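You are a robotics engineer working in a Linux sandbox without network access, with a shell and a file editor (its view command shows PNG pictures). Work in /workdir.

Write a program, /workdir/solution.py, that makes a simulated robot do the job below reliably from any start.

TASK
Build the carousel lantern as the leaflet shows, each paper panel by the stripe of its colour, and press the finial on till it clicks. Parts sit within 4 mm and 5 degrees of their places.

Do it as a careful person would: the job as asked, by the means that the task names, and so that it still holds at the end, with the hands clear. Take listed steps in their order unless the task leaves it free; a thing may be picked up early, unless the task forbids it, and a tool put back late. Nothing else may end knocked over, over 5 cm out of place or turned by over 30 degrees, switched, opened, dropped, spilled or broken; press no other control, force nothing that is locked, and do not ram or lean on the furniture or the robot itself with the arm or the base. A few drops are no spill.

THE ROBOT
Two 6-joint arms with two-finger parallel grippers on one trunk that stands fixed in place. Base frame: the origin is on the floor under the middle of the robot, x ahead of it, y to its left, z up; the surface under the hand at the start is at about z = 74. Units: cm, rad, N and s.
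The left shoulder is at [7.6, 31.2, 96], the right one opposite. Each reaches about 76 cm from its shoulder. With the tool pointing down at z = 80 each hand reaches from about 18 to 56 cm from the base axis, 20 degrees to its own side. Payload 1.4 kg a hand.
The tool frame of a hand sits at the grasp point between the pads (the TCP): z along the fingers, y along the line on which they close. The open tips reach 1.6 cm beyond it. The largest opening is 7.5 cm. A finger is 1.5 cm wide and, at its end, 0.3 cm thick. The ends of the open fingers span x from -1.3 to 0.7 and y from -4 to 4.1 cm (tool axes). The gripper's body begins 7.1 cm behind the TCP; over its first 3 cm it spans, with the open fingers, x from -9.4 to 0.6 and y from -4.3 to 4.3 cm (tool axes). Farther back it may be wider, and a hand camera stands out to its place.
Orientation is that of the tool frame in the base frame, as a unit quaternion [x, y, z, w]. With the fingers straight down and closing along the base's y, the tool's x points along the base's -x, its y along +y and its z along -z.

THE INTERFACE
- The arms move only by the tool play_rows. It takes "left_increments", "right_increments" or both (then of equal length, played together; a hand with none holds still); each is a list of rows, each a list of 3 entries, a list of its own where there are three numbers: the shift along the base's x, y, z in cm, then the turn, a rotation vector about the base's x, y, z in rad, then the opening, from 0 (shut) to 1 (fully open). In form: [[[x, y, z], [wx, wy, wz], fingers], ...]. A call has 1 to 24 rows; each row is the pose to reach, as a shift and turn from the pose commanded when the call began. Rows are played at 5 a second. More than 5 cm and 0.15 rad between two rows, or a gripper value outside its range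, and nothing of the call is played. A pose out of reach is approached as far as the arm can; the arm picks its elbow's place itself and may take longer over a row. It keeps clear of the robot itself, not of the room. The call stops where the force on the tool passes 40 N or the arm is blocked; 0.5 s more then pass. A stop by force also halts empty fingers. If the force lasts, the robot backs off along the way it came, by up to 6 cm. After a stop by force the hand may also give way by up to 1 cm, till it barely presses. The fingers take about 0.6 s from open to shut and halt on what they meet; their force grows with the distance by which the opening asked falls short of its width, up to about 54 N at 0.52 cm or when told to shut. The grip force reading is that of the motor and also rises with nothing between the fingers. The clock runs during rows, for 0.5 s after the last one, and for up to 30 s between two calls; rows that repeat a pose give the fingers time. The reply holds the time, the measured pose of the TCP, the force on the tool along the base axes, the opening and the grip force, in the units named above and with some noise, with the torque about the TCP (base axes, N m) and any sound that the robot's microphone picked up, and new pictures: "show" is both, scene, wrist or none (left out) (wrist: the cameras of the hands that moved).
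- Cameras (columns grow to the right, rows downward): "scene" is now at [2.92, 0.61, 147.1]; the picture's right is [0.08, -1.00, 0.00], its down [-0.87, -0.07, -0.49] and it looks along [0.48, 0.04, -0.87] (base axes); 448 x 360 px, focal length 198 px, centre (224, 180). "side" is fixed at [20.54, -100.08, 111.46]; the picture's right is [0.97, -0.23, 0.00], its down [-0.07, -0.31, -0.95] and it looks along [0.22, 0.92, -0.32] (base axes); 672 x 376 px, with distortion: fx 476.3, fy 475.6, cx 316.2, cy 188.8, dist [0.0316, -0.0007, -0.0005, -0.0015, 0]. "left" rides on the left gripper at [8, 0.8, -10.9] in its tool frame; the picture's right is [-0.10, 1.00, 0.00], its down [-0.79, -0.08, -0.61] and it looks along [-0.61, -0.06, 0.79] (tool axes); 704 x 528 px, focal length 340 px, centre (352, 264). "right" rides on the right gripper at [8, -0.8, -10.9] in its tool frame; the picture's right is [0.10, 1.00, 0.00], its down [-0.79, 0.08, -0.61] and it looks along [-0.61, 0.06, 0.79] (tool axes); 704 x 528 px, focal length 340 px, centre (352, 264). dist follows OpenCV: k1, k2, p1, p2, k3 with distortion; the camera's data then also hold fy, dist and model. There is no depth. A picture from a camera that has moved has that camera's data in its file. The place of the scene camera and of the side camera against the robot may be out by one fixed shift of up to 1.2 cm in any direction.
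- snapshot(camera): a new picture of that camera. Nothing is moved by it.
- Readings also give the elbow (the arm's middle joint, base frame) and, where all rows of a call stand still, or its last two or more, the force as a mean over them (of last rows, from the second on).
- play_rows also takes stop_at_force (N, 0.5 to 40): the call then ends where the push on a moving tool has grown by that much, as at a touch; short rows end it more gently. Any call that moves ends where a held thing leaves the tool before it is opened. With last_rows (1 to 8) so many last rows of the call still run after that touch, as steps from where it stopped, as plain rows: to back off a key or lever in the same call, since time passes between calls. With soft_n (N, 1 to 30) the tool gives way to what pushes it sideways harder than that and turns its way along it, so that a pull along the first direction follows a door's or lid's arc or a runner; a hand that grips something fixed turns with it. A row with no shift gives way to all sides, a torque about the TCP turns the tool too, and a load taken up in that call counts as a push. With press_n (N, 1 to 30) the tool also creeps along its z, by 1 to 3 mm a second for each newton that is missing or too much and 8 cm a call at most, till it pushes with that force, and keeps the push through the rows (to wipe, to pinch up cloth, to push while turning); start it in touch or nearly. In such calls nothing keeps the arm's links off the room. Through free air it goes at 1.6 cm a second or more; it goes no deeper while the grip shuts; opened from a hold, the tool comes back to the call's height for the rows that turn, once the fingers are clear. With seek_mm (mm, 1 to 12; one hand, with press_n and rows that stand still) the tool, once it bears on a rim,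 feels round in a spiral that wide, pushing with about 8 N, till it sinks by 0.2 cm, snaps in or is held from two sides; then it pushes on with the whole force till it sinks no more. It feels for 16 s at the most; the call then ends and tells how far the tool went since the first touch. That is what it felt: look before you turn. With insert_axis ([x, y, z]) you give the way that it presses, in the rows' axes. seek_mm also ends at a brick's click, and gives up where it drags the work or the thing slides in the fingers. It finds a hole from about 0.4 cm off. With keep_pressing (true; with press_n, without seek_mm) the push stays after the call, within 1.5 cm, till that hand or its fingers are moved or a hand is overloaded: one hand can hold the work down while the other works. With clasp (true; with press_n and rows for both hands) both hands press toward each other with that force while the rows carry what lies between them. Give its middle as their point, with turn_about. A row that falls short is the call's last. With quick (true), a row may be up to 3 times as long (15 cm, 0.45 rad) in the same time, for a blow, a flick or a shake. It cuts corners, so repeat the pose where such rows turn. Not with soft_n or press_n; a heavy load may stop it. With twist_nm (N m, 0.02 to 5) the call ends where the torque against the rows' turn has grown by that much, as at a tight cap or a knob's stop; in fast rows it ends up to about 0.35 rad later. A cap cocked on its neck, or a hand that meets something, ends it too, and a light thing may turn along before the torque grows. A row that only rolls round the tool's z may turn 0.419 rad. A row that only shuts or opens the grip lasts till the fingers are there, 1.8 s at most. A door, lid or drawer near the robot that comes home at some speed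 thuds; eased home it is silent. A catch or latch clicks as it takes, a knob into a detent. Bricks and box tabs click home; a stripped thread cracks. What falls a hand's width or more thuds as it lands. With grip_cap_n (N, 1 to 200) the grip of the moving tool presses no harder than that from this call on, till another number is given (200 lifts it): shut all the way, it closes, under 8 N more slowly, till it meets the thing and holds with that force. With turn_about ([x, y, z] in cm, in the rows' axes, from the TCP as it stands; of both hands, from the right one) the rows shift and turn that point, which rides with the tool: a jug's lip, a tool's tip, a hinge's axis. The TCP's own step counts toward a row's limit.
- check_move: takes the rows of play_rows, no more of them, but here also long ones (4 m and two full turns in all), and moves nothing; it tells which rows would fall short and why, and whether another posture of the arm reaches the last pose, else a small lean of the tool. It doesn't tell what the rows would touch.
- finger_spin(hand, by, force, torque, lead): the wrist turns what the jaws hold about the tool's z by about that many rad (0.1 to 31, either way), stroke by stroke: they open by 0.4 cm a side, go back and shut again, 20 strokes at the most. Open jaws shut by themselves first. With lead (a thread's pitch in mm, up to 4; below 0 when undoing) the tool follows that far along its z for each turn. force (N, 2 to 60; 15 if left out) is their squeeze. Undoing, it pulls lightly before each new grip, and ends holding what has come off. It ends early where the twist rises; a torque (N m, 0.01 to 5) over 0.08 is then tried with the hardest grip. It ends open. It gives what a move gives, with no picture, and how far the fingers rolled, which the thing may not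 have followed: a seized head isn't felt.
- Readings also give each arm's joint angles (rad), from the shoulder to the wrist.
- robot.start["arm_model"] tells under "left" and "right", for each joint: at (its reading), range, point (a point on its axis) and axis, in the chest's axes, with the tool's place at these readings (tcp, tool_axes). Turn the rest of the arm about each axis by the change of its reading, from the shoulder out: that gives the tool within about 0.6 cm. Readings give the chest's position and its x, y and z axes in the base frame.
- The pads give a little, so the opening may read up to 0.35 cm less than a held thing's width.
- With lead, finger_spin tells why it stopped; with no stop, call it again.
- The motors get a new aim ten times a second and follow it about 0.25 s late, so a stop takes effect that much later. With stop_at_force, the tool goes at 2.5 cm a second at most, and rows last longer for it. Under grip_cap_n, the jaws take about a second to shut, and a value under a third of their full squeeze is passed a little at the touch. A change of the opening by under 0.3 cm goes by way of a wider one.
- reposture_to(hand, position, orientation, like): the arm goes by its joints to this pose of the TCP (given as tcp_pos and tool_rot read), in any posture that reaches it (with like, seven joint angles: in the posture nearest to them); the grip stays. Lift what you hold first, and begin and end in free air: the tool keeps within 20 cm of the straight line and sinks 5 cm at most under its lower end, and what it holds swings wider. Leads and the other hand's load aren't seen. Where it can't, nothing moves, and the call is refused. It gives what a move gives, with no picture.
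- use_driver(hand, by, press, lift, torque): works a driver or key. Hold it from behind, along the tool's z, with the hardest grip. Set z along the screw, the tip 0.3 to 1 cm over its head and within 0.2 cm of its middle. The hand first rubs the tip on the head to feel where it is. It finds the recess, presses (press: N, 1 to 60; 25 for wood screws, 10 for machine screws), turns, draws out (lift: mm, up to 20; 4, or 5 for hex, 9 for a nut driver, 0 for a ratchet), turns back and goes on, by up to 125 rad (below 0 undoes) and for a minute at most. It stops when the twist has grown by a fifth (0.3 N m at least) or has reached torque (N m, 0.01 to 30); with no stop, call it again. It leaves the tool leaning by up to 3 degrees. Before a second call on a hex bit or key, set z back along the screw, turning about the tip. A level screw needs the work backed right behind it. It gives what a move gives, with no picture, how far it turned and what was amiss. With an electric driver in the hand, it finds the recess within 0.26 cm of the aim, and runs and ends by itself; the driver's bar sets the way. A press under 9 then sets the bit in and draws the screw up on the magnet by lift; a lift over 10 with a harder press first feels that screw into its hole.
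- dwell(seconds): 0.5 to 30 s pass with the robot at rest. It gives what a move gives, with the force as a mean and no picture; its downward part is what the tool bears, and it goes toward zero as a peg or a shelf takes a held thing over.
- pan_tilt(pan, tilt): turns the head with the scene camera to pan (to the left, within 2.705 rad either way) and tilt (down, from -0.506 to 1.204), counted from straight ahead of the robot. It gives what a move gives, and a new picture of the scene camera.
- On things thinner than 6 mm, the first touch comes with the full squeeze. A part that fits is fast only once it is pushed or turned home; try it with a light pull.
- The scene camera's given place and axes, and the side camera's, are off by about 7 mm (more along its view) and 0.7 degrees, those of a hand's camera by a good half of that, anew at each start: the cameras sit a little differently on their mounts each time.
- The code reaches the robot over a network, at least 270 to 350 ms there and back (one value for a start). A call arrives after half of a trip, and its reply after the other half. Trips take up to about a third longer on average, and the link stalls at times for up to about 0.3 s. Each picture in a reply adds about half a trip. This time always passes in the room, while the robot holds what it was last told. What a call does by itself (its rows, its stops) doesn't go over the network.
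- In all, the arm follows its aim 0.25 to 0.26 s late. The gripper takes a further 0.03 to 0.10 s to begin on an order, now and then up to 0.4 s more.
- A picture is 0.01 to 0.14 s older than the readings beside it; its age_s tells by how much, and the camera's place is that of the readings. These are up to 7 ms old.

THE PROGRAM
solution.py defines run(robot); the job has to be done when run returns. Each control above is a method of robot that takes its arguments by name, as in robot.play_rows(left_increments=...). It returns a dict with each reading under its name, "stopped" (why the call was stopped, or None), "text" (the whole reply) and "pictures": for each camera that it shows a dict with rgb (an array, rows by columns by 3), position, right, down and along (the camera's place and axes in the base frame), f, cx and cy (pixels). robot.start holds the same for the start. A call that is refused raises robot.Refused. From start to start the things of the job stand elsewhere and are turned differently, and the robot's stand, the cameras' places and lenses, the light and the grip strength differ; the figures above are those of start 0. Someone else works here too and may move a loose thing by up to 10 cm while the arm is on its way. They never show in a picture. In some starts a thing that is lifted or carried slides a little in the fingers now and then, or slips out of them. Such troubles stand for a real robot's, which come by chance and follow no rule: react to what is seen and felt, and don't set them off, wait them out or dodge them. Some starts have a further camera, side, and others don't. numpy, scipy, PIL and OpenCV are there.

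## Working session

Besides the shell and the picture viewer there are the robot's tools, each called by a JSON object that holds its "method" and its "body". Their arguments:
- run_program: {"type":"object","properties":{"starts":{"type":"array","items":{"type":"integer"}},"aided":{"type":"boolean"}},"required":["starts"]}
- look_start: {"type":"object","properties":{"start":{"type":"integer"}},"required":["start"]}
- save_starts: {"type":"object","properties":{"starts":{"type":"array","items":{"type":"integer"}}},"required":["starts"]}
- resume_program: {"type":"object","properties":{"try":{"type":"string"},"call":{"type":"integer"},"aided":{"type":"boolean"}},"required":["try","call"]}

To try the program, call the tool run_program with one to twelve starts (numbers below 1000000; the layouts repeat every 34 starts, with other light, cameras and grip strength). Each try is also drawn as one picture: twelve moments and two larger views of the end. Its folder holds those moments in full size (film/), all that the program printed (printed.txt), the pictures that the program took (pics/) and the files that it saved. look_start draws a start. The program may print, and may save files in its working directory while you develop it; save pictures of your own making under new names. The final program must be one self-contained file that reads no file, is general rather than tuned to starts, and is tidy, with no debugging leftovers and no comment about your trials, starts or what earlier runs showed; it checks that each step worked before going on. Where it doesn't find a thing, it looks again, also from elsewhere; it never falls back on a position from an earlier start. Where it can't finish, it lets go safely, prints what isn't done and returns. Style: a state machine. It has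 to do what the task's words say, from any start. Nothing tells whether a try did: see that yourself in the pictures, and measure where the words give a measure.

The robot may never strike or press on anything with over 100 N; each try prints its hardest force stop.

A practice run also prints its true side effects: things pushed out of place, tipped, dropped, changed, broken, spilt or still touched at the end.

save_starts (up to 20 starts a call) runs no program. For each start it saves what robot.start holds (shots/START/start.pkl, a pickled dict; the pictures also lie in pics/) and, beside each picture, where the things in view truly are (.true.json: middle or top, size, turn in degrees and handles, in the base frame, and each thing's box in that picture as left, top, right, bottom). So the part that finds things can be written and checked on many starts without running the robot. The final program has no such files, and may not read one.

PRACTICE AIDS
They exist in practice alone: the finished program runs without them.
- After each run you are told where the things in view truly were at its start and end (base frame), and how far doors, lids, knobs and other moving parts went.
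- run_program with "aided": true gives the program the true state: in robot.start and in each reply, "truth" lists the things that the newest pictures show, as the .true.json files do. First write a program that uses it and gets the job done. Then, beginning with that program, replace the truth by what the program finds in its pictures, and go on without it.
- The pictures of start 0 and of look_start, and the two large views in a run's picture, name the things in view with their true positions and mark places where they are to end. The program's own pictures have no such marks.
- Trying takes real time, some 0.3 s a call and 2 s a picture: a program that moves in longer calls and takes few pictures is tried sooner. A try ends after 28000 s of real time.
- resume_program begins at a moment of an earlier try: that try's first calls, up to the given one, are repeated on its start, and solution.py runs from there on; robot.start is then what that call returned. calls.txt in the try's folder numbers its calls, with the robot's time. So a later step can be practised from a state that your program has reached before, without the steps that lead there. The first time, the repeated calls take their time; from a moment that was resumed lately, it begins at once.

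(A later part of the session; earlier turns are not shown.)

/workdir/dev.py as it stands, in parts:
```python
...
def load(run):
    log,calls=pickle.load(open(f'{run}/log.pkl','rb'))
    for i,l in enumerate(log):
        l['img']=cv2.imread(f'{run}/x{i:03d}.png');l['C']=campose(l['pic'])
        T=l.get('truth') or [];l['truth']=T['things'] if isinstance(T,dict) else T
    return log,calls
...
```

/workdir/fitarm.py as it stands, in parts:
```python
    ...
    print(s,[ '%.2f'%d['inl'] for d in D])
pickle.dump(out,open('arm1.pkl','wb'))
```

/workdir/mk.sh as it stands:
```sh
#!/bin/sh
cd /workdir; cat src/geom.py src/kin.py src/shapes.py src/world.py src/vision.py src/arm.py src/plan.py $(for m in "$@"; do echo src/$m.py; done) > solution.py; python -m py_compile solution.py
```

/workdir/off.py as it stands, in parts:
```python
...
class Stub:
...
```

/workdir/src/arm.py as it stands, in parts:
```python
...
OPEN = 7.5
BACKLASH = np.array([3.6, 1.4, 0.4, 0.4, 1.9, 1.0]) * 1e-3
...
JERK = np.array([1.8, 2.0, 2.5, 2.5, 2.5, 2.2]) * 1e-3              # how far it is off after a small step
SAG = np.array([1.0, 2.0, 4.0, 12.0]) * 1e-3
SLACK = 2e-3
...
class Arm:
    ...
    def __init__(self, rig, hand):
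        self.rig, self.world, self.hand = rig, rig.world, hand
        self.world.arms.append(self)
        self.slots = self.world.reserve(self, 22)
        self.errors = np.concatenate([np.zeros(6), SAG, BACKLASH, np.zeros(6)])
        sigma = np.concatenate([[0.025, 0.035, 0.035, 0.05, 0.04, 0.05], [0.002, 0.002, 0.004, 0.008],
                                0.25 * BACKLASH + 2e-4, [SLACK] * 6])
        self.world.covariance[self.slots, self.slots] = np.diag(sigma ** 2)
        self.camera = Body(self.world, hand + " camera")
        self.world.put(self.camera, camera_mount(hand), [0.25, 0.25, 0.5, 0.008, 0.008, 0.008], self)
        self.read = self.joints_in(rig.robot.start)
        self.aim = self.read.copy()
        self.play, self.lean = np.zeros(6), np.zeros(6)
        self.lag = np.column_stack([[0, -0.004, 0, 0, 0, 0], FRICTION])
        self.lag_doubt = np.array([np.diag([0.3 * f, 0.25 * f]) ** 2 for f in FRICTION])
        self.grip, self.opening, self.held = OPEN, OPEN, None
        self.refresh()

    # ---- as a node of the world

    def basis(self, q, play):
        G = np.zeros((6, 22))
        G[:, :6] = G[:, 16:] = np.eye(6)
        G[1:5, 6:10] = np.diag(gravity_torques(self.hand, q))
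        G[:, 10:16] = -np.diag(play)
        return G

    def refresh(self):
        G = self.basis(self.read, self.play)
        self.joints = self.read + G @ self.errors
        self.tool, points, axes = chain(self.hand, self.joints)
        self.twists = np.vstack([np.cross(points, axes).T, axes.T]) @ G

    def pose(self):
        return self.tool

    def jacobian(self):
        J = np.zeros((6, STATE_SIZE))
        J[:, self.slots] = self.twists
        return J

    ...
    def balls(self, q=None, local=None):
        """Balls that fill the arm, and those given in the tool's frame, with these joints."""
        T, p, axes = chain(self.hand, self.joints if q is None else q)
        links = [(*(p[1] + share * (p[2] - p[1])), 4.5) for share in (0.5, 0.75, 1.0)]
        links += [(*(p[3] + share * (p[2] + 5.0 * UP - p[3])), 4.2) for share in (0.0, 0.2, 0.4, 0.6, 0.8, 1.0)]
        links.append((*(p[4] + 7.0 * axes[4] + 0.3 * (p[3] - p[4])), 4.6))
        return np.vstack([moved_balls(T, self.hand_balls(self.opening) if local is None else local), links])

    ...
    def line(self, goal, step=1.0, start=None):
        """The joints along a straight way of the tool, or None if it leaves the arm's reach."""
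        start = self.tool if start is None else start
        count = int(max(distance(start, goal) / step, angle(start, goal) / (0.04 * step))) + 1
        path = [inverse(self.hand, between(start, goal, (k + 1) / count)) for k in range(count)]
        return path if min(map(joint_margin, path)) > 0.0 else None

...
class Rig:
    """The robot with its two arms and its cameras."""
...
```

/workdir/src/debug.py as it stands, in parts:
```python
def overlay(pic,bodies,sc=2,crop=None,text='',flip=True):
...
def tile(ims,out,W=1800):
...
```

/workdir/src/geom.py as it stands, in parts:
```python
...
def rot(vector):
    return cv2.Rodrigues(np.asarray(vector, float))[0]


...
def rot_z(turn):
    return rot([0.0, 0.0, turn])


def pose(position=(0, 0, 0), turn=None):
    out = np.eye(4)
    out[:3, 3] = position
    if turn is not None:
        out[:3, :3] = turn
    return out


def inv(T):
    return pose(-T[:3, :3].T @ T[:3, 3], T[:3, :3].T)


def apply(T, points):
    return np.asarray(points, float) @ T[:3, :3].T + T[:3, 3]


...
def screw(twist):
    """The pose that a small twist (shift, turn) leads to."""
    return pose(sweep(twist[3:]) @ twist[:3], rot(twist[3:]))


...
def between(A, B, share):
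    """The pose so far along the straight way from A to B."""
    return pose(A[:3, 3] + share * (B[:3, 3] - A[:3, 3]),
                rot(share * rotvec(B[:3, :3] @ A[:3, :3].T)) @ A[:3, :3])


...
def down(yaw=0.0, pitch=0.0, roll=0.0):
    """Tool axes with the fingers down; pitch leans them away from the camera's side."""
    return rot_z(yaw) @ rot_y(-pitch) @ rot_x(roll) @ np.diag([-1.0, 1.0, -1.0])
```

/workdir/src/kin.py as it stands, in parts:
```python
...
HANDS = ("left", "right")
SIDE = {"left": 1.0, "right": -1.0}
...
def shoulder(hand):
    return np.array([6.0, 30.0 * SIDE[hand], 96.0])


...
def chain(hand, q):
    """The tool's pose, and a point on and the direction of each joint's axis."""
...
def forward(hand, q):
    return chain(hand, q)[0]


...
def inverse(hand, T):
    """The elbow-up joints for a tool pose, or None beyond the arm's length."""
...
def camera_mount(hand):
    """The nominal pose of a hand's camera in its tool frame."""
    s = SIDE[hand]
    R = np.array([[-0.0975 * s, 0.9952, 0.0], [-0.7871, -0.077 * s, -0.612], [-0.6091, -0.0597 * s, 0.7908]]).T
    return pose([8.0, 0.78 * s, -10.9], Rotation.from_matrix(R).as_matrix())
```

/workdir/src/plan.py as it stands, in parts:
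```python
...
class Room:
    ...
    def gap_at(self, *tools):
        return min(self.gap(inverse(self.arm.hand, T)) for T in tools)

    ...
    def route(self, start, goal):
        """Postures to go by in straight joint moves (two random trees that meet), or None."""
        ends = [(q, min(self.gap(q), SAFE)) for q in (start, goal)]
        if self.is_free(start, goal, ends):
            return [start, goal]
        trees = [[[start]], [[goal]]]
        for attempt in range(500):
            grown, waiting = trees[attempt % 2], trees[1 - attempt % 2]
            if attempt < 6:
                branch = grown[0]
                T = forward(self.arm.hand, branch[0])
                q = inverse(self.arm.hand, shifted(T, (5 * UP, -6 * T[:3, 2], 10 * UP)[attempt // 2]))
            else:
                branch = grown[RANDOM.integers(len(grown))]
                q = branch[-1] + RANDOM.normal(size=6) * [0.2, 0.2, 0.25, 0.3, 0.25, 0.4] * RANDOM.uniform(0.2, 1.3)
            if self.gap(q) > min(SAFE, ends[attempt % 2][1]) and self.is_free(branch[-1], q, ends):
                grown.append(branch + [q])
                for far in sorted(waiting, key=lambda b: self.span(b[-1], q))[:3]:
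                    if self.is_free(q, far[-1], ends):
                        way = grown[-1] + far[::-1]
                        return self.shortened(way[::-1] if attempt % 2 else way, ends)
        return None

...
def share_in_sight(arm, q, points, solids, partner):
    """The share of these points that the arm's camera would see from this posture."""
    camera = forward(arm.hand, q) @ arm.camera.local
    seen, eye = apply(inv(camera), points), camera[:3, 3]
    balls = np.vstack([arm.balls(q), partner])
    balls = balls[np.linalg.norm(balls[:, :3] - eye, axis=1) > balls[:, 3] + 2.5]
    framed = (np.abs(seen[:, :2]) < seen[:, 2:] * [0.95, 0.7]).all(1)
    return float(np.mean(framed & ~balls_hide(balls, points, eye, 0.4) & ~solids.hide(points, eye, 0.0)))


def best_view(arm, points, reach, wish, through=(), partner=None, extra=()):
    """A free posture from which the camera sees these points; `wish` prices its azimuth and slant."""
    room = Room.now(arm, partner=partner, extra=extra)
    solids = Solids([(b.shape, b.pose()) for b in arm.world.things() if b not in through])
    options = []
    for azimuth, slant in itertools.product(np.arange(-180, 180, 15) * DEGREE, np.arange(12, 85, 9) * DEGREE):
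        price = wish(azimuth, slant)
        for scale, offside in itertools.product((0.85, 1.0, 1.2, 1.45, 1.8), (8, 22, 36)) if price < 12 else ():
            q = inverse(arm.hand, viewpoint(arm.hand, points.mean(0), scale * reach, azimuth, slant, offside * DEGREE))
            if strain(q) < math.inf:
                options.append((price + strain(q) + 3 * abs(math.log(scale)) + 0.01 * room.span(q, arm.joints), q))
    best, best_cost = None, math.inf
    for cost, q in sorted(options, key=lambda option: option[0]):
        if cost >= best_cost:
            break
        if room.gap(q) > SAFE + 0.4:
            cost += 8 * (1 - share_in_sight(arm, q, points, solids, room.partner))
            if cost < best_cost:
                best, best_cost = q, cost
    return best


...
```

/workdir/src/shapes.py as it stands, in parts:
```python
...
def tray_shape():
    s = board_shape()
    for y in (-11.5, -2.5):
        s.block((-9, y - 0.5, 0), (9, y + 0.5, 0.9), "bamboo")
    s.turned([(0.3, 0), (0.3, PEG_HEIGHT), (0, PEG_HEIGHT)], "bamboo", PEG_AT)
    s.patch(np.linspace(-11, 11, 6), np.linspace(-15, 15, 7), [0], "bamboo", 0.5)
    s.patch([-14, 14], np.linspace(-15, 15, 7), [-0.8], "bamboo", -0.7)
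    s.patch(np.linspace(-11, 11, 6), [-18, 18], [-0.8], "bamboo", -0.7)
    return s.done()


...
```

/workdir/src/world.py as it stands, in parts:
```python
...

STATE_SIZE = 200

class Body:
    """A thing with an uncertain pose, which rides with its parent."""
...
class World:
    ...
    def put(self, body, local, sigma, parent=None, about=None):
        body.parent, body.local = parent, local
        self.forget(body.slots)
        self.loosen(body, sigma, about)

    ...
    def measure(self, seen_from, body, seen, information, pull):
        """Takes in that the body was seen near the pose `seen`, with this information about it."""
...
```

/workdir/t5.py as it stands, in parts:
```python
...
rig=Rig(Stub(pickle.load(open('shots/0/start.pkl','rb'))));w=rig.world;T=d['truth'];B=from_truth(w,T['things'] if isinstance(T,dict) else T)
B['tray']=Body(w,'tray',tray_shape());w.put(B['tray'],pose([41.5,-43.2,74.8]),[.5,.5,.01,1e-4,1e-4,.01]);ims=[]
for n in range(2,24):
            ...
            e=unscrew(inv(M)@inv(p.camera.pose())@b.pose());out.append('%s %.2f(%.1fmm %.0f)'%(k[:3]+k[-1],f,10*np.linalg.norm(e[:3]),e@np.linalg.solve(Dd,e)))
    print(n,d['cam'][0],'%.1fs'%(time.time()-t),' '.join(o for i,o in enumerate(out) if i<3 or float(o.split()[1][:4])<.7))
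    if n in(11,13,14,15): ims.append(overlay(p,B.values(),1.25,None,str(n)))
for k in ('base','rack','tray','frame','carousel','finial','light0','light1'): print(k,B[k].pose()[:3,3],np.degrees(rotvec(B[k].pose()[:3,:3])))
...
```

```bash
cd /workdir && cat > t7.py <<'E'
exec(open('off.py').read())
from scipy.optimize import least_squares
out,T=pickle.load(open('cams9.pkl','rb'))
S=[o for o in out if o[1]=='right' and o[0] not in (10,14,17,18)];hand='right'
rig=Rig(Stub(pickle.load(open('shots/0/start.pkl','rb'))));a=rig.arms[1];e0=a.errors[:16].copy();sg=np.sqrt(np.diag(rig.world.covariance)[a.slots][:16]);sg[:6]=.1
for name,extra in dict(none=[],shift=[0,1,2],tilt=[3,4],gain1=[5],gains=range(5,11),tcp=[11,12,13],all6=range(5)).items():
    es=np.full(14,1e-7);es[list(extra)]=np.array([3,3,3,.05,.05]+[.05]*6+[3,3,3])[list(extra)]
    def res(x):
        y=x[22:];cam=pose(y[11:14])@camera_mount(hand)@screw(x[16:22]);W=pose(shoulder(hand)+y[:3],rot([y[3],y[4],0]))@pose(-shoulder(hand))
        return np.array([inverse(hand,inv(W)@o[4]@inv(cam))-o[2]*(1+y[5:11])-a.basis(o[2],o[3])[:,:16]@x[:16] for o in S])
    f=lambda z:np.concatenate([res(np.r_[e0,np.zeros(20)]+z*np.r_[sg,.25,.25,.5,.008,.008,.008,es]).ravel()/.002,z])
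    r=least_squares(f,np.zeros(36));x=np.r_[e0,np.zeros(20)]+r.x*np.r_[sg,.25,.25,.5,.008,.008,.008,es]
    print(name,'cost %.0f'%r.cost,'rms',(res(x).std(0)*1000).round(1),'off',(x[:6]*1000).round(0),'sag',(x[6:10]*1000).round(1),'cam',x[16:22],'extra',x[22:][list(extra)])
E
python t7.py; cat runs/009_start0/printed.txt | head
```

```text
none cost 2263 rms [16.9 18.  20.7 11.9  9.6 15.6] off [ -18.   81. -166.   81.  -22.  -22.] sag [ -4.7  25.  -32.4 -18.5] cam [-0.287  0.721 -0.71   0.019  0.015  0.016] extra []
shift cost 46 rms [1.7 1.8 1.7 2.3 3.7 1.6] off [  2. -11.  -7.  95.  -9. -41.] sag [ 0.6  1.5  3.  15.4] cam [-0.07   0.143 -0.842  0.001 -0.006 -0.003] extra [ 2.04  -0.192 -0.467]
tilt cost 2142 rms [15.8 14.4 21.4 12.4  9.3 16.5] off [ -15.   74. -168.   88.  -39.  -21.] sag [ -4.8  24.8 -33.2 -13.3] cam [-0.272  0.656 -0.625  0.016  0.015  0.016] extra [0.012 0.014]
gain1 cost 1981 rms [ 9.3 17.9 20.7 11.8  9.4 15.7] off [  -1.   81. -170.   82.  -22.  -22.] sag [ -4.8  25.5 -32.4 -20.2] cam [-0.317  0.689 -0.703  0.02   0.014  0.016] extra [-0.04]
gains cost 1702 rms [ 9.2 12.1 19.  12.1 10.5 14.6] off [  -2.  116. -280.   95.  -23.  -22.] sag [-12.4  31.2 -34.9  15.6] cam [-0.24   0.39  -0.883  0.025  0.015  0.016] extra [-0.041  0.093  0.035 -0.01   0.029 -0.014]
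tcp cost 2257 rms [16.9 18.  20.7 11.9  9.6 15.6] off [ -18.   82. -166.   81.  -22.  -26.] sag [ -4.8  25.  -32.4 -18.6] cam [-0.002  0.005 -0.02   0.019  0.017  0.013] extra [-0.189 -0.323 -0.989]
all6 cost 27 rms [1.3 1.4 1.4 2.2 2.1 1.3] off [  2.  -3.  -4.  93.  -5. -42.] sag [ 0.5  1.1  3.7 15.7] cam [-0.073  0.138 -0.863  0.001 -0.006 -0.003] extra [ 2.092 -0.214 -0.47   0.    -0.009]
```

```bash
cd /workdir && cat > t8.py <<'E'
exec(open('off.py').read())
from scipy.optimize import least_squares
out=pickle.load(open('arm1.pkl','rb'))
for s,Dd in out.items():
  for hand in HANDS:
    E=[d for d in Dd if d['h']==hand and d['inl']>.86]
    rig=Rig(Stub(pickle.load(open('shots/0/start.pkl','rb'))));a=rig.arms[HANDS.index(hand)];e0=a.errors[:16].copy();sg=np.sqrt(np.diag(rig.world.covariance)[a.slots][:16]);sg[:6]=.1
    for es in ([1e-6]*5,[3,3,3,1e-6,1e-6],[3,3,3,.02,.02]):
        sc=np.r_[sg,.25,.25,.6,.008,.008,.008,es,.03,.03,.005];x0=np.r_[e0,np.zeros(14)]
        def res(x):
            y=x[22:];cam=camera_mount(hand)@screw(x[16:22]);W=pose(shoulder(hand)+y[:3],rot([y[3],y[4],0]))@pose(-shoulder(hand))
            return np.array([inverse(hand,inv(W)@d['B']@pose([y[5],y[6],0],rot_z(y[7]))@inv(d['M'])@inv(cam))-d['q']-a.basis(d['q'],np.tanh((d['qc']-d['q'])/.005))[:,:16]@x[:16] for d in E])
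        r=least_squares(lambda z:np.concatenate([res(x0+z*sc).ravel()/.002,z]),np.zeros(30),loss='soft_l1');x=x0+r.x*sc
        if es[0]>1:
            q=inverse(hand,pose([35,25*SIDE[hand],82],down()));tcp=(jacobian(hand,q)@(a.basis(q,np.zeros(6))[:,:16]@x[:16]))[:3]+x[22:25]
            print(s,hand[0],len(E),'cost %.0f/%.0f'%(r.cost,c0),(res(x).std(0)*1000).round(1),'off',(x[:6]*1000).round(0),'sag',(x[6:10]*1000).round(1),'cam',x[16:19].round(2),'shift',x[22:25].round(2),(x[25:27]*1000).round(0),'tcp',tcp.round(2))
        else: c0=r.cost
E
python t8.py
```

```text
0 l 23 cost 44/50 [1.5 1.7 3.  2.  1.4 1.6] off [-19.  -8.  -8.  -7.  37.  27.] sag [0.8 0.9 3.2 8.1] cam [0.02 0.18 0.04] shift [-0.08  0.09 -0.17] [ 0. -0.] tcp [ 0.24 -0.01 -0.13]
0 l 23 cost 35/50 [1.5 1.4 2.8 1.9 0.9 0.8] off [-17.   8. -11.  -9.  27.  28.] sag [ 0.8  1.8  2.1 13.5] cam [0.01 0.19 0.08] shift [-0.04  0.18 -0.21] [ -7. -19.] tcp [ 0.08  0.   -0.62]
0 r 46 cost 53/138 [1.3 1.  1.3 1.6 1.4 1.3] off [ -6. -14.  16.  86.  -7. -41.] sag [ 0.6 -0.9  6.1  9.3] cam [-0.05  0.08 -0.91] shift [ 2.11  0.23 -0.31] [-0. -0.] tcp [-0.21 -0.25  0.12]
0 r 46 cost 49/138 [1.2 1.  1.3 1.5 1.2 1.3] off [ -7.  -6.  17.  86.  -4. -41.] sag [ 0.6 -0.9  6.4 14.8] cam [-0.05  0.06 -0.9 ] shift [ 2.14  0.23 -0.31] [  1. -10.] tcp [-0.33 -0.24 -0.13]
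2 l 23 cost 92/107 [1.6 3.3 5.3 4.1 1.6 2.5] off [ -9.  -8.  11.   7. -16. -93.] sag [ 1.   0.1  4.6 11.6] cam [0.19 0.07 0.  ] shift [0.7  0.29 0.1 ] [ 0. -0.] tcp [ 0.03  0.28 -0.05]
2 l 23 cost 72/107 [1.2 2.8 5.  3.8 1.4 1. ] off [ -3.  14.  10.   6. -36. -94.] sag [ 0.7  0.5  4.6 20.7] cam [0.2  0.02 0.05] shift [0.8  0.37 0.08] [ -0. -30.] tcp [-0.19  0.22 -0.62]
2 r 44 cost 46/47 [1.3 1.  1.5 1.6 1.5 1.4] off [-12. -13.   6.  -1.  15. -26.] sag [ 0.7  1.4  3.7 12.4] cam [-0.1  -0.09 -0.76] shift [-0.01  0.05  0.07] [-0. -0.] tcp [-0.31  0.02  0.08]
2 r 44 cost 41/47 [1.3 0.8 1.4 1.5 1.5 0.9] off [-14. -13.   7.  -1.  21. -26.] sag [ 0.7  1.3  4.1 12.4] cam [-0.1  -0.13 -0.75] shift [0.   0.06 0.09] [-4. -5.] tcp [-0.32  0.08  0.09]
10 l 23 cost 60/71 [1.2 2.1 4.2 3.  1.3 1.1] off [ 28. -24.   5.  21. -63. -38.] sag [ 1.4  0.9  8.1 11.6] cam [-0.12 -0.09  0.8 ] shift [ 0.14 -0.43 -0.19] [ 0. -0.] tcp [-0.55 -0.38  0.15]
10 l 23 cost 58/71 [1.2 2.1 4.1 3.  1.1 1. ] off [ 29. -24.   4.  22. -69. -37.] sag [ 1.2  1.2  7.8 11.2] cam [-0.12 -0.1   0.8 ] shift [ 0.16 -0.42 -0.2 ] [ 5. -2.] tcp [-0.52 -0.43  0.19]
10 r 39 cost 55/72 [1.6 1.3 2.4 1.7 1.9 1.2] off [  4. -26.  10.   9.   1.  46.] sag [ 1.4  1.   5.1 16.5] cam [-0.16 -0.    0.28] shift [ 0.55 -0.03 -0.2 ] [-0. -0.] tcp [-0.02 -0.18  0.  ]
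10 r 39 cost 47/72 [1.2 1.3 2.3 1.6 1.7 1. ] off [  0. -13.  11.   9.  10.  46.] sag [ 1.3  0.9  5.2 20.4] cam [-0.15 -0.05  0.31] shift [ 0.56 -0.01 -0.2 ] [ -3. -15.] tcp [-0.2  -0.14 -0.32]
```

```bash
cd /workdir && python - <<'E'
s=open('src/arm.py').read()
s=s.replace("SAG = np.array([1.0, 2.0, 4.0, 12.0]) * 1e-3","SAG = np.array([0.9, 1.1, 4.5, 13.0]) * 1e-3")
s=s.replace("""        sigma = np.concatenate([[0.025, 0.035, 0.035, 0.05, 0.04, 0.05], [0.002, 0.002, 0.004, 0.008],
                                0.25 * BACKLASH + 2e-4, [SLACK] * 6])
        self.world.covariance[self.slots, self.slots] = np.diag(sigma ** 2)
        self.camera = Body(self.world, hand + " camera")
        self.world.put(self.camera, camera_mount(hand), [0.25, 0.25, 0.5, 0.008, 0.008, 0.008], self)
""","""        sigma = np.concatenate([[0.025, 0.025, 0.025, 0.05, 0.04, 0.05], 0.4 * SAG + 4e-4,
                                0.25 * BACKLASH + 2e-4, [SLACK] * 6])
        self.world.covariance[self.slots, self.slots] = np.diag(sigma ** 2)
        self.camera = Body(self.world, hand + " camera")
        self.world.put(self.camera, camera_mount(hand), [0.25, 0.25, 0.6, 0.008, 0.008, 0.008], self)
""")
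s=s.replace("""        self.world.arms.append(self)
""","""        self.world.arms.append(self)
        self.mount = Body(self.world, hand + " mount")
        self.world.put(self.mount, pose(shoulder(hand)), [1.5, 1.5, 1.0, 0.007, 0.007, 0.0])
""")
s=s.replace("""        self.grip, self.opening, self.held = OPEN, OPEN, None
        self.refresh()
""","""        self.grip, self.opening, self.held = OPEN, OPEN, None
        self.refresh()
        self.world.measure(None, self, self.tool, np.diag([1.5, 1.5, 1.5, 0, 0, 0]), np.zeros(6))
""")
s=s.replace("""        self.tool, points, axes = chain(self.hand, self.joints)
""","""        self.offset = self.mount.local @ pose(-shoulder(self.hand))
        self.tool, points, axes = self.chain(self.joints)
""")
s=s.replace("""    def pose(self):
        return self.tool

    def jacobian(self):
        J = np.zeros((6, STATE_SIZE))
""","""    def chain(self, q):
        T, points, axes = chain(self.hand, q)
        return self.offset @ T, apply(self.offset, points), axes @ self.offset[:3, :3].T

    def tool_at(self, q):
        return self.offset @ forward(self.hand, q)

    def joints_for(self, tool):
        return inverse(self.hand, inv(self.offset) @ tool)

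    def pose(self):
        return self.tool

    def jacobian(self):
        J = self.mount.jacobian()
""")
s=s.replace("T, p, axes = chain(self.hand, self.joints if q is None else q)","T, p, axes = self.chain(self.joints if q is None else q)")
s=s.replace("path = [inverse(self.hand, between(start, goal, (k + 1) / count)) for k in range(count)]","path = [self.joints_for(between(start, goal, (k + 1) / count)) for k in range(count)]")
open('src/arm.py','w').write(s)
s=open('src/plan.py').read()
s=s.replace("inverse(self.arm.hand, ","self.arm.joints_for(").replace("forward(self.arm.hand, ","self.arm.tool_at(").replace("forward(arm.hand, ","arm.tool_at(").replace("inverse(arm.hand, ","arm.joints_for(")
open('src/plan.py','w').write(s)
s=open('src/world.py').read().replace("STATE_SIZE = 200","STATE_SIZE = 204");open('src/world.py','w').write(s)
E
sed -i 's/(11,13,14,15)/(11,14,17,9)/; s/pose(\[41.5,-43.2,74.8\])/pose([42,-43.2,74.8],rot_z(.05))/' t5.py; python t5.py
```

```text
2 l 1.0s base 0.88(10.9mm 1) frae 0.96(3.8mm 1) carl 0.87(1.5mm 0)
3 l 0.5s base 0.97(1.9mm 2) frae 0.71(0.8mm 1) rack 0.85(3.7mm 2)
4 r 1.4s base 0.96(26.3mm 7) rack 0.95(0.4mm 7) carl 0.94(0.4mm 5) redd 0.40(0.0mm 0)
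5 r 0.5s base 0.85(2.8mm 2) rack 0.91(0.3mm 2) pos1 0.98(0.2mm 1) finl 0.12(0.0mm 0)
6 r 0.6s base 0.97(1.4mm 2) frae 1.00(0.2mm 0) rack 0.95(0.2mm 1)
7 r 0.5s base 1.00(2.7mm 2) rack 0.91(0.9mm 2) pos0 0.95(0.3mm 4) redd 0.57(0.0mm 0)
8 r 0.5s rack 0.88(2.2mm 2) pos0 0.97(0.1mm 5) pos1 0.93(0.0mm 0) redd 0.49(0.0mm 0)
9 r 0.4s rack 0.92(1.3mm 1) pos0 0.87(0.1mm 2) gren 0.77(0.0mm 0) redd 0.68(0.6mm 2)
10 r 0.6s rack 0.74(1.0mm 1) pos1 0.94(0.2mm 9) redd 0.49(0.0mm 0)
11 r 0.3s base 1.00(1.8mm 3) frae 0.75(0.1mm 1) carl 0.97(0.1mm 1) tray 0.58(0.0mm 0)
12 r 0.3s base 0.99(1.6mm 2) frae 0.87(0.2mm 2) carl 0.98(0.1mm 1) tray 0.67(0.1mm 1)
13 r 0.2s base 1.00(1.3mm 1) frae 0.94(0.4mm 3) carl 0.89(0.1mm 0) tray 0.56(0.0mm 0)
14 r 0.2s base 0.68(0.1mm 0) frae 0.74(1.7mm 5) carl 0.64(0.0mm 0) tray 0.60(0.0mm 0) yelw 0.55(0.0mm 0) lig0 0.59(0.0mm 0)
15 r 0.3s base 0.94(1.3mm 3) frae 0.63(0.0mm 0) rack 0.94(0.3mm 2) tray 0.56(0.0mm 0) finl 0.58(0.0mm 0)
16 r 0.5s base 0.99(1.4mm 1) frae 0.95(0.1mm 0) carl 0.92(0.0mm 0)
17 l 0.4s base 0.75(2.8mm 2) frae 0.85(0.4mm 1) rack 0.92(0.4mm 2)
18 l 0.4s base 0.72(1.5mm 1) frae 0.94(0.1mm 0) rack 0.94(0.4mm 2)
19 l 0.7s base 0.93(2.8mm 1) rack 0.96(1.2mm 4) pos0 0.89(0.1mm 4) redd 0.56(0.0mm 0) blue 0.65(0.0mm 0)
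20 l 0.6s base 0.72(1.2mm 0) frae 0.74(0.1mm 0) rack 0.94(0.4mm 1) tray 0.69(0.0mm 0) redd 0.44(0.0mm 0)
21 l 0.5s base 0.94(1.4mm 1) rack 0.92(0.3mm 1) tray 0.89(0.0mm 0) redd 0.40(0.0mm 0)
22 l 0.4s base 0.95(0.5mm 1) rack 0.88(0.2mm 1) pos0 0.91(0.1mm 0) pos1 0.68(0.0mm 0) redd 0.25(0.0mm 0) yelw 0.57(0.0mm 0)
23 l 0.4s base 0.95(0.2mm 0) rack 0.88(0.1mm 1) pos0 0.27(0.0mm 0) pos1 0.45(0.0mm 0) redd 0.32(0.0mm 0)
base [ 43.059 -11.415  76.797] [-0.001  0.    -3.585]
rack [41.538 19.541 74.812] [-0.007 -0.038 -0.105]
tray [ 42.585 -43.008  74.803] [0.001 0.    3.745]
frame [ 48.847 -48.061  75.778] [  -0.097    0.054 -165.151]
carousel [ 41.027 -29.627  78.316] [-0.036  0.029 -7.001]
finial [ 27.65  -20.598  74.029] [ -0.052  -0.309 -91.   ]
light0 [55.187 20.295 74.706] [-0.557 15.992 -6.062]
light1 [24.028 23.372 74.193] [   0.024    0.087 -122.   ]
```

View /workdir/v/a.png

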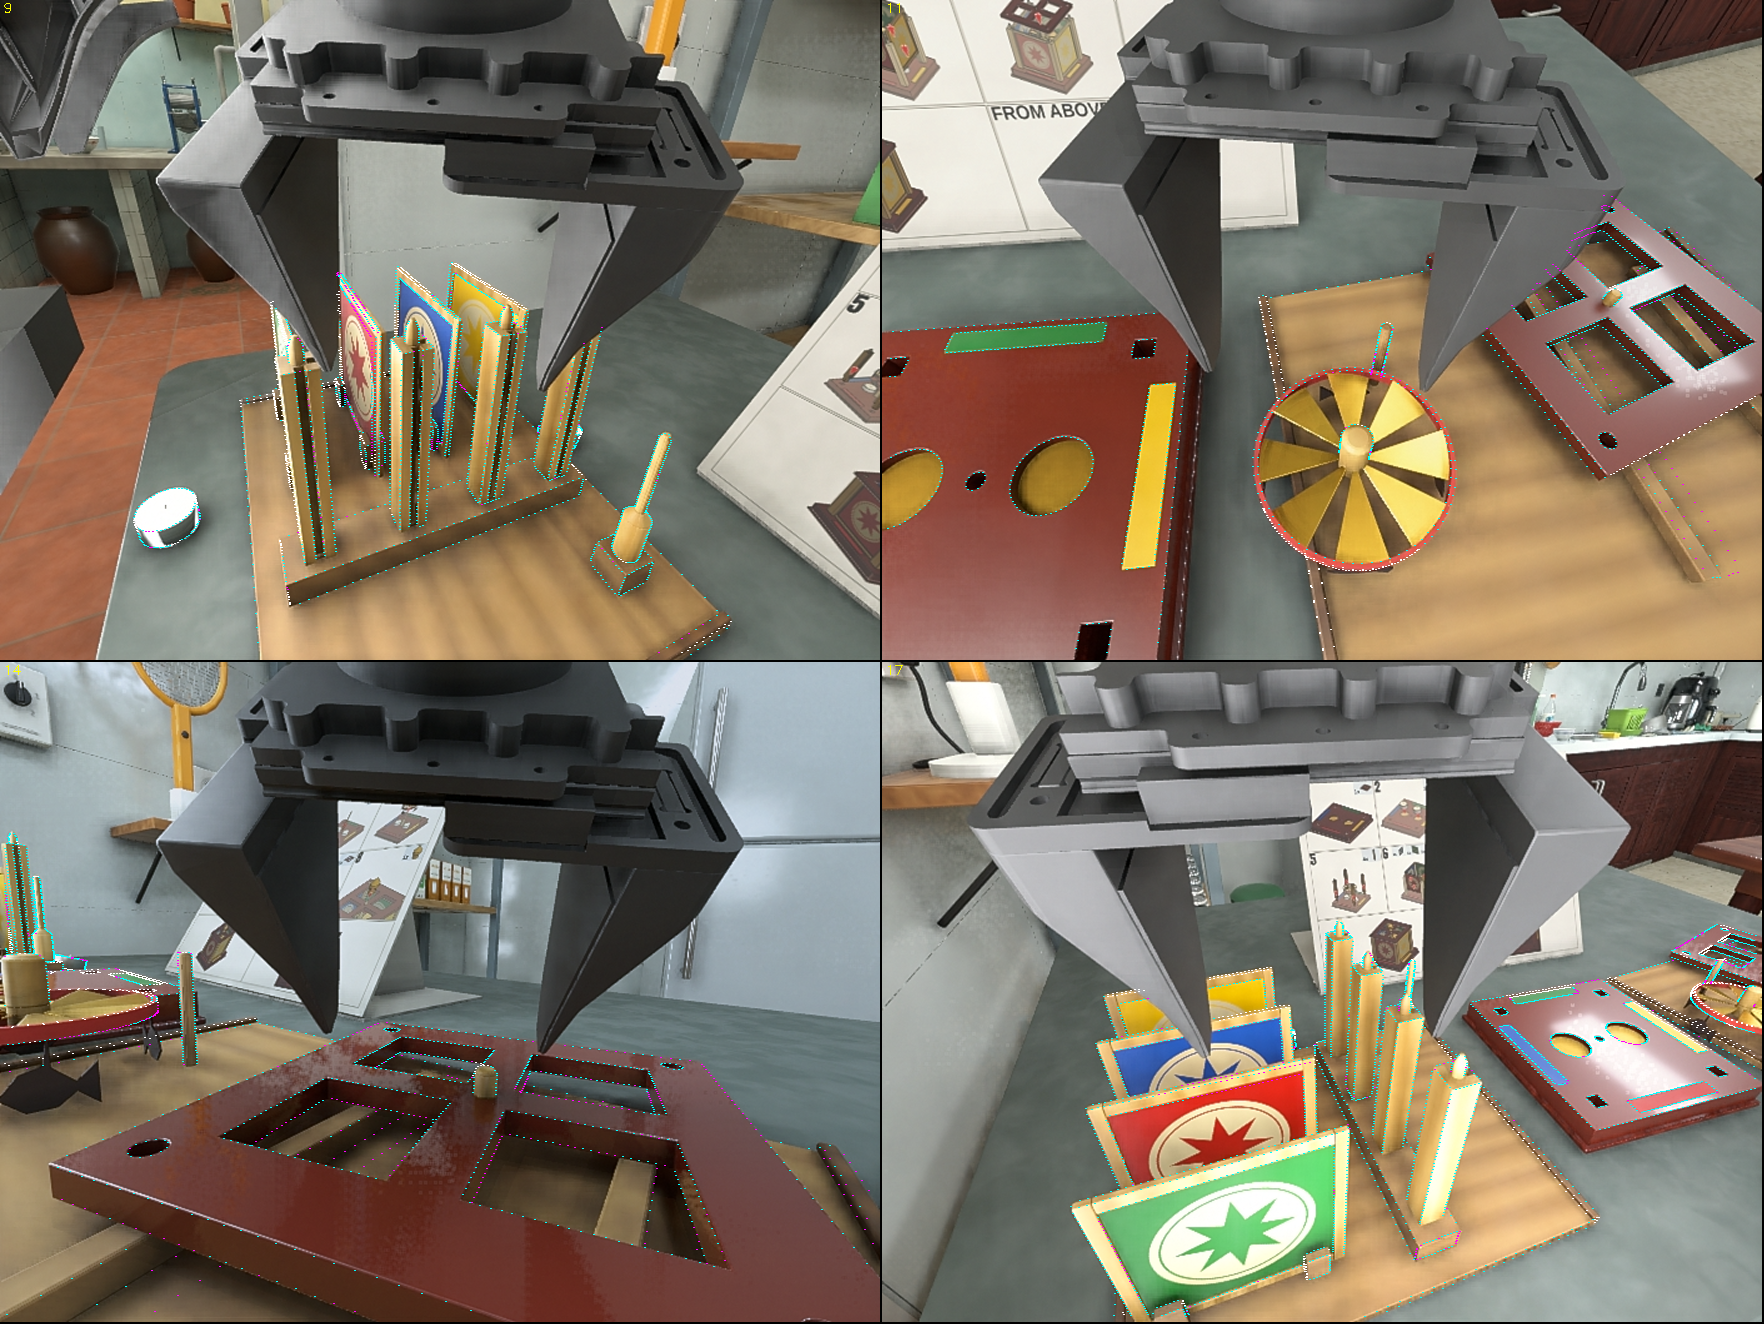

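```bash
cd /workdir && sed -i 's/for y in (-11.5, -2.5):/for y in (-11.5, -1.5):/' src/shapes.py && cat >> t5.py <<'E'
E
python - <<'E'
s=open('/workdir/t5.py').read()
s=s.replace("if n in(11,14,17,9): ims.append(overlay(p,B.values(),1.25,None,str(n)))","""CAM[n]=(p.camera.pose(),d['data'])
    if n in(22,23): ims.append(overlay(p,B.values(),1.25,None,str(n)))""").replace(";ims=[]",";ims=[];CAM={}").replace("    print(n,d['cam']","    if n in(3,4,13): print(n,d['cam']")
s+="pickle.dump(CAM,open('cams9b.pkl','wb'))\n"
open('/workdir/t5.py','w').write(s)
E
python t5.py | head -3; cat > t9.py <<'E'
exec(open('off.py').read())
CAM=pickle.load(open('cams9b.pkl','rb'))
# ortho mosaics on the table plane
X,Y=np.meshgrid(np.arange(115,10,-.2),np.arange(65,-85,-.2),indexing='ij');P=np.stack([X,Y,X*0+74],-1);ims=[]
for n in (7,9,17,2,13,20):
    C,d=CAM[n];q=apply(inv(C),P);uv=q[...,:2]/np.maximum(q[...,2:],.1)*d['f']+[d['cx']-.5,d['cy']-.5]
    im=cv2.remap(cv2.imread(f'runs/009_start0/p{n:03d}.png'),uv[...,0].astype('f4'),uv[...,1].astype('f4'),1)
    for x in range(20,115,10): im[int((115-x)/.2),::4]=(0,255,255);cv2.putText(im,str(x),(0,int((115-x)/.2)),0,.4,(0,255,255))
    for y in range(-80,65,10): im[::4,int((65-y)/.2)]=(0,255,255);cv2.putText(im,str(y),(int((65-y)/.2),10),0,.4,(0,255,255))
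    ims.append(im)
tile(ims,'v/b.png',1600)
E
python t9.py
```

```text
3 l 0.6s base 0.97(2.0mm 2) frae 0.71(0.7mm 1) rack 0.85(3.6mm 2)
4 r 1.3s base 0.96(26.2mm 7) rack 0.95(0.4mm 7) carl 0.94(0.4mm 5) redd 0.40(0.0mm 0)
13 r 0.3s base 0.99(1.3mm 1) frae 0.94(0.4mm 2) carl 0.89(0.1mm 0)
```

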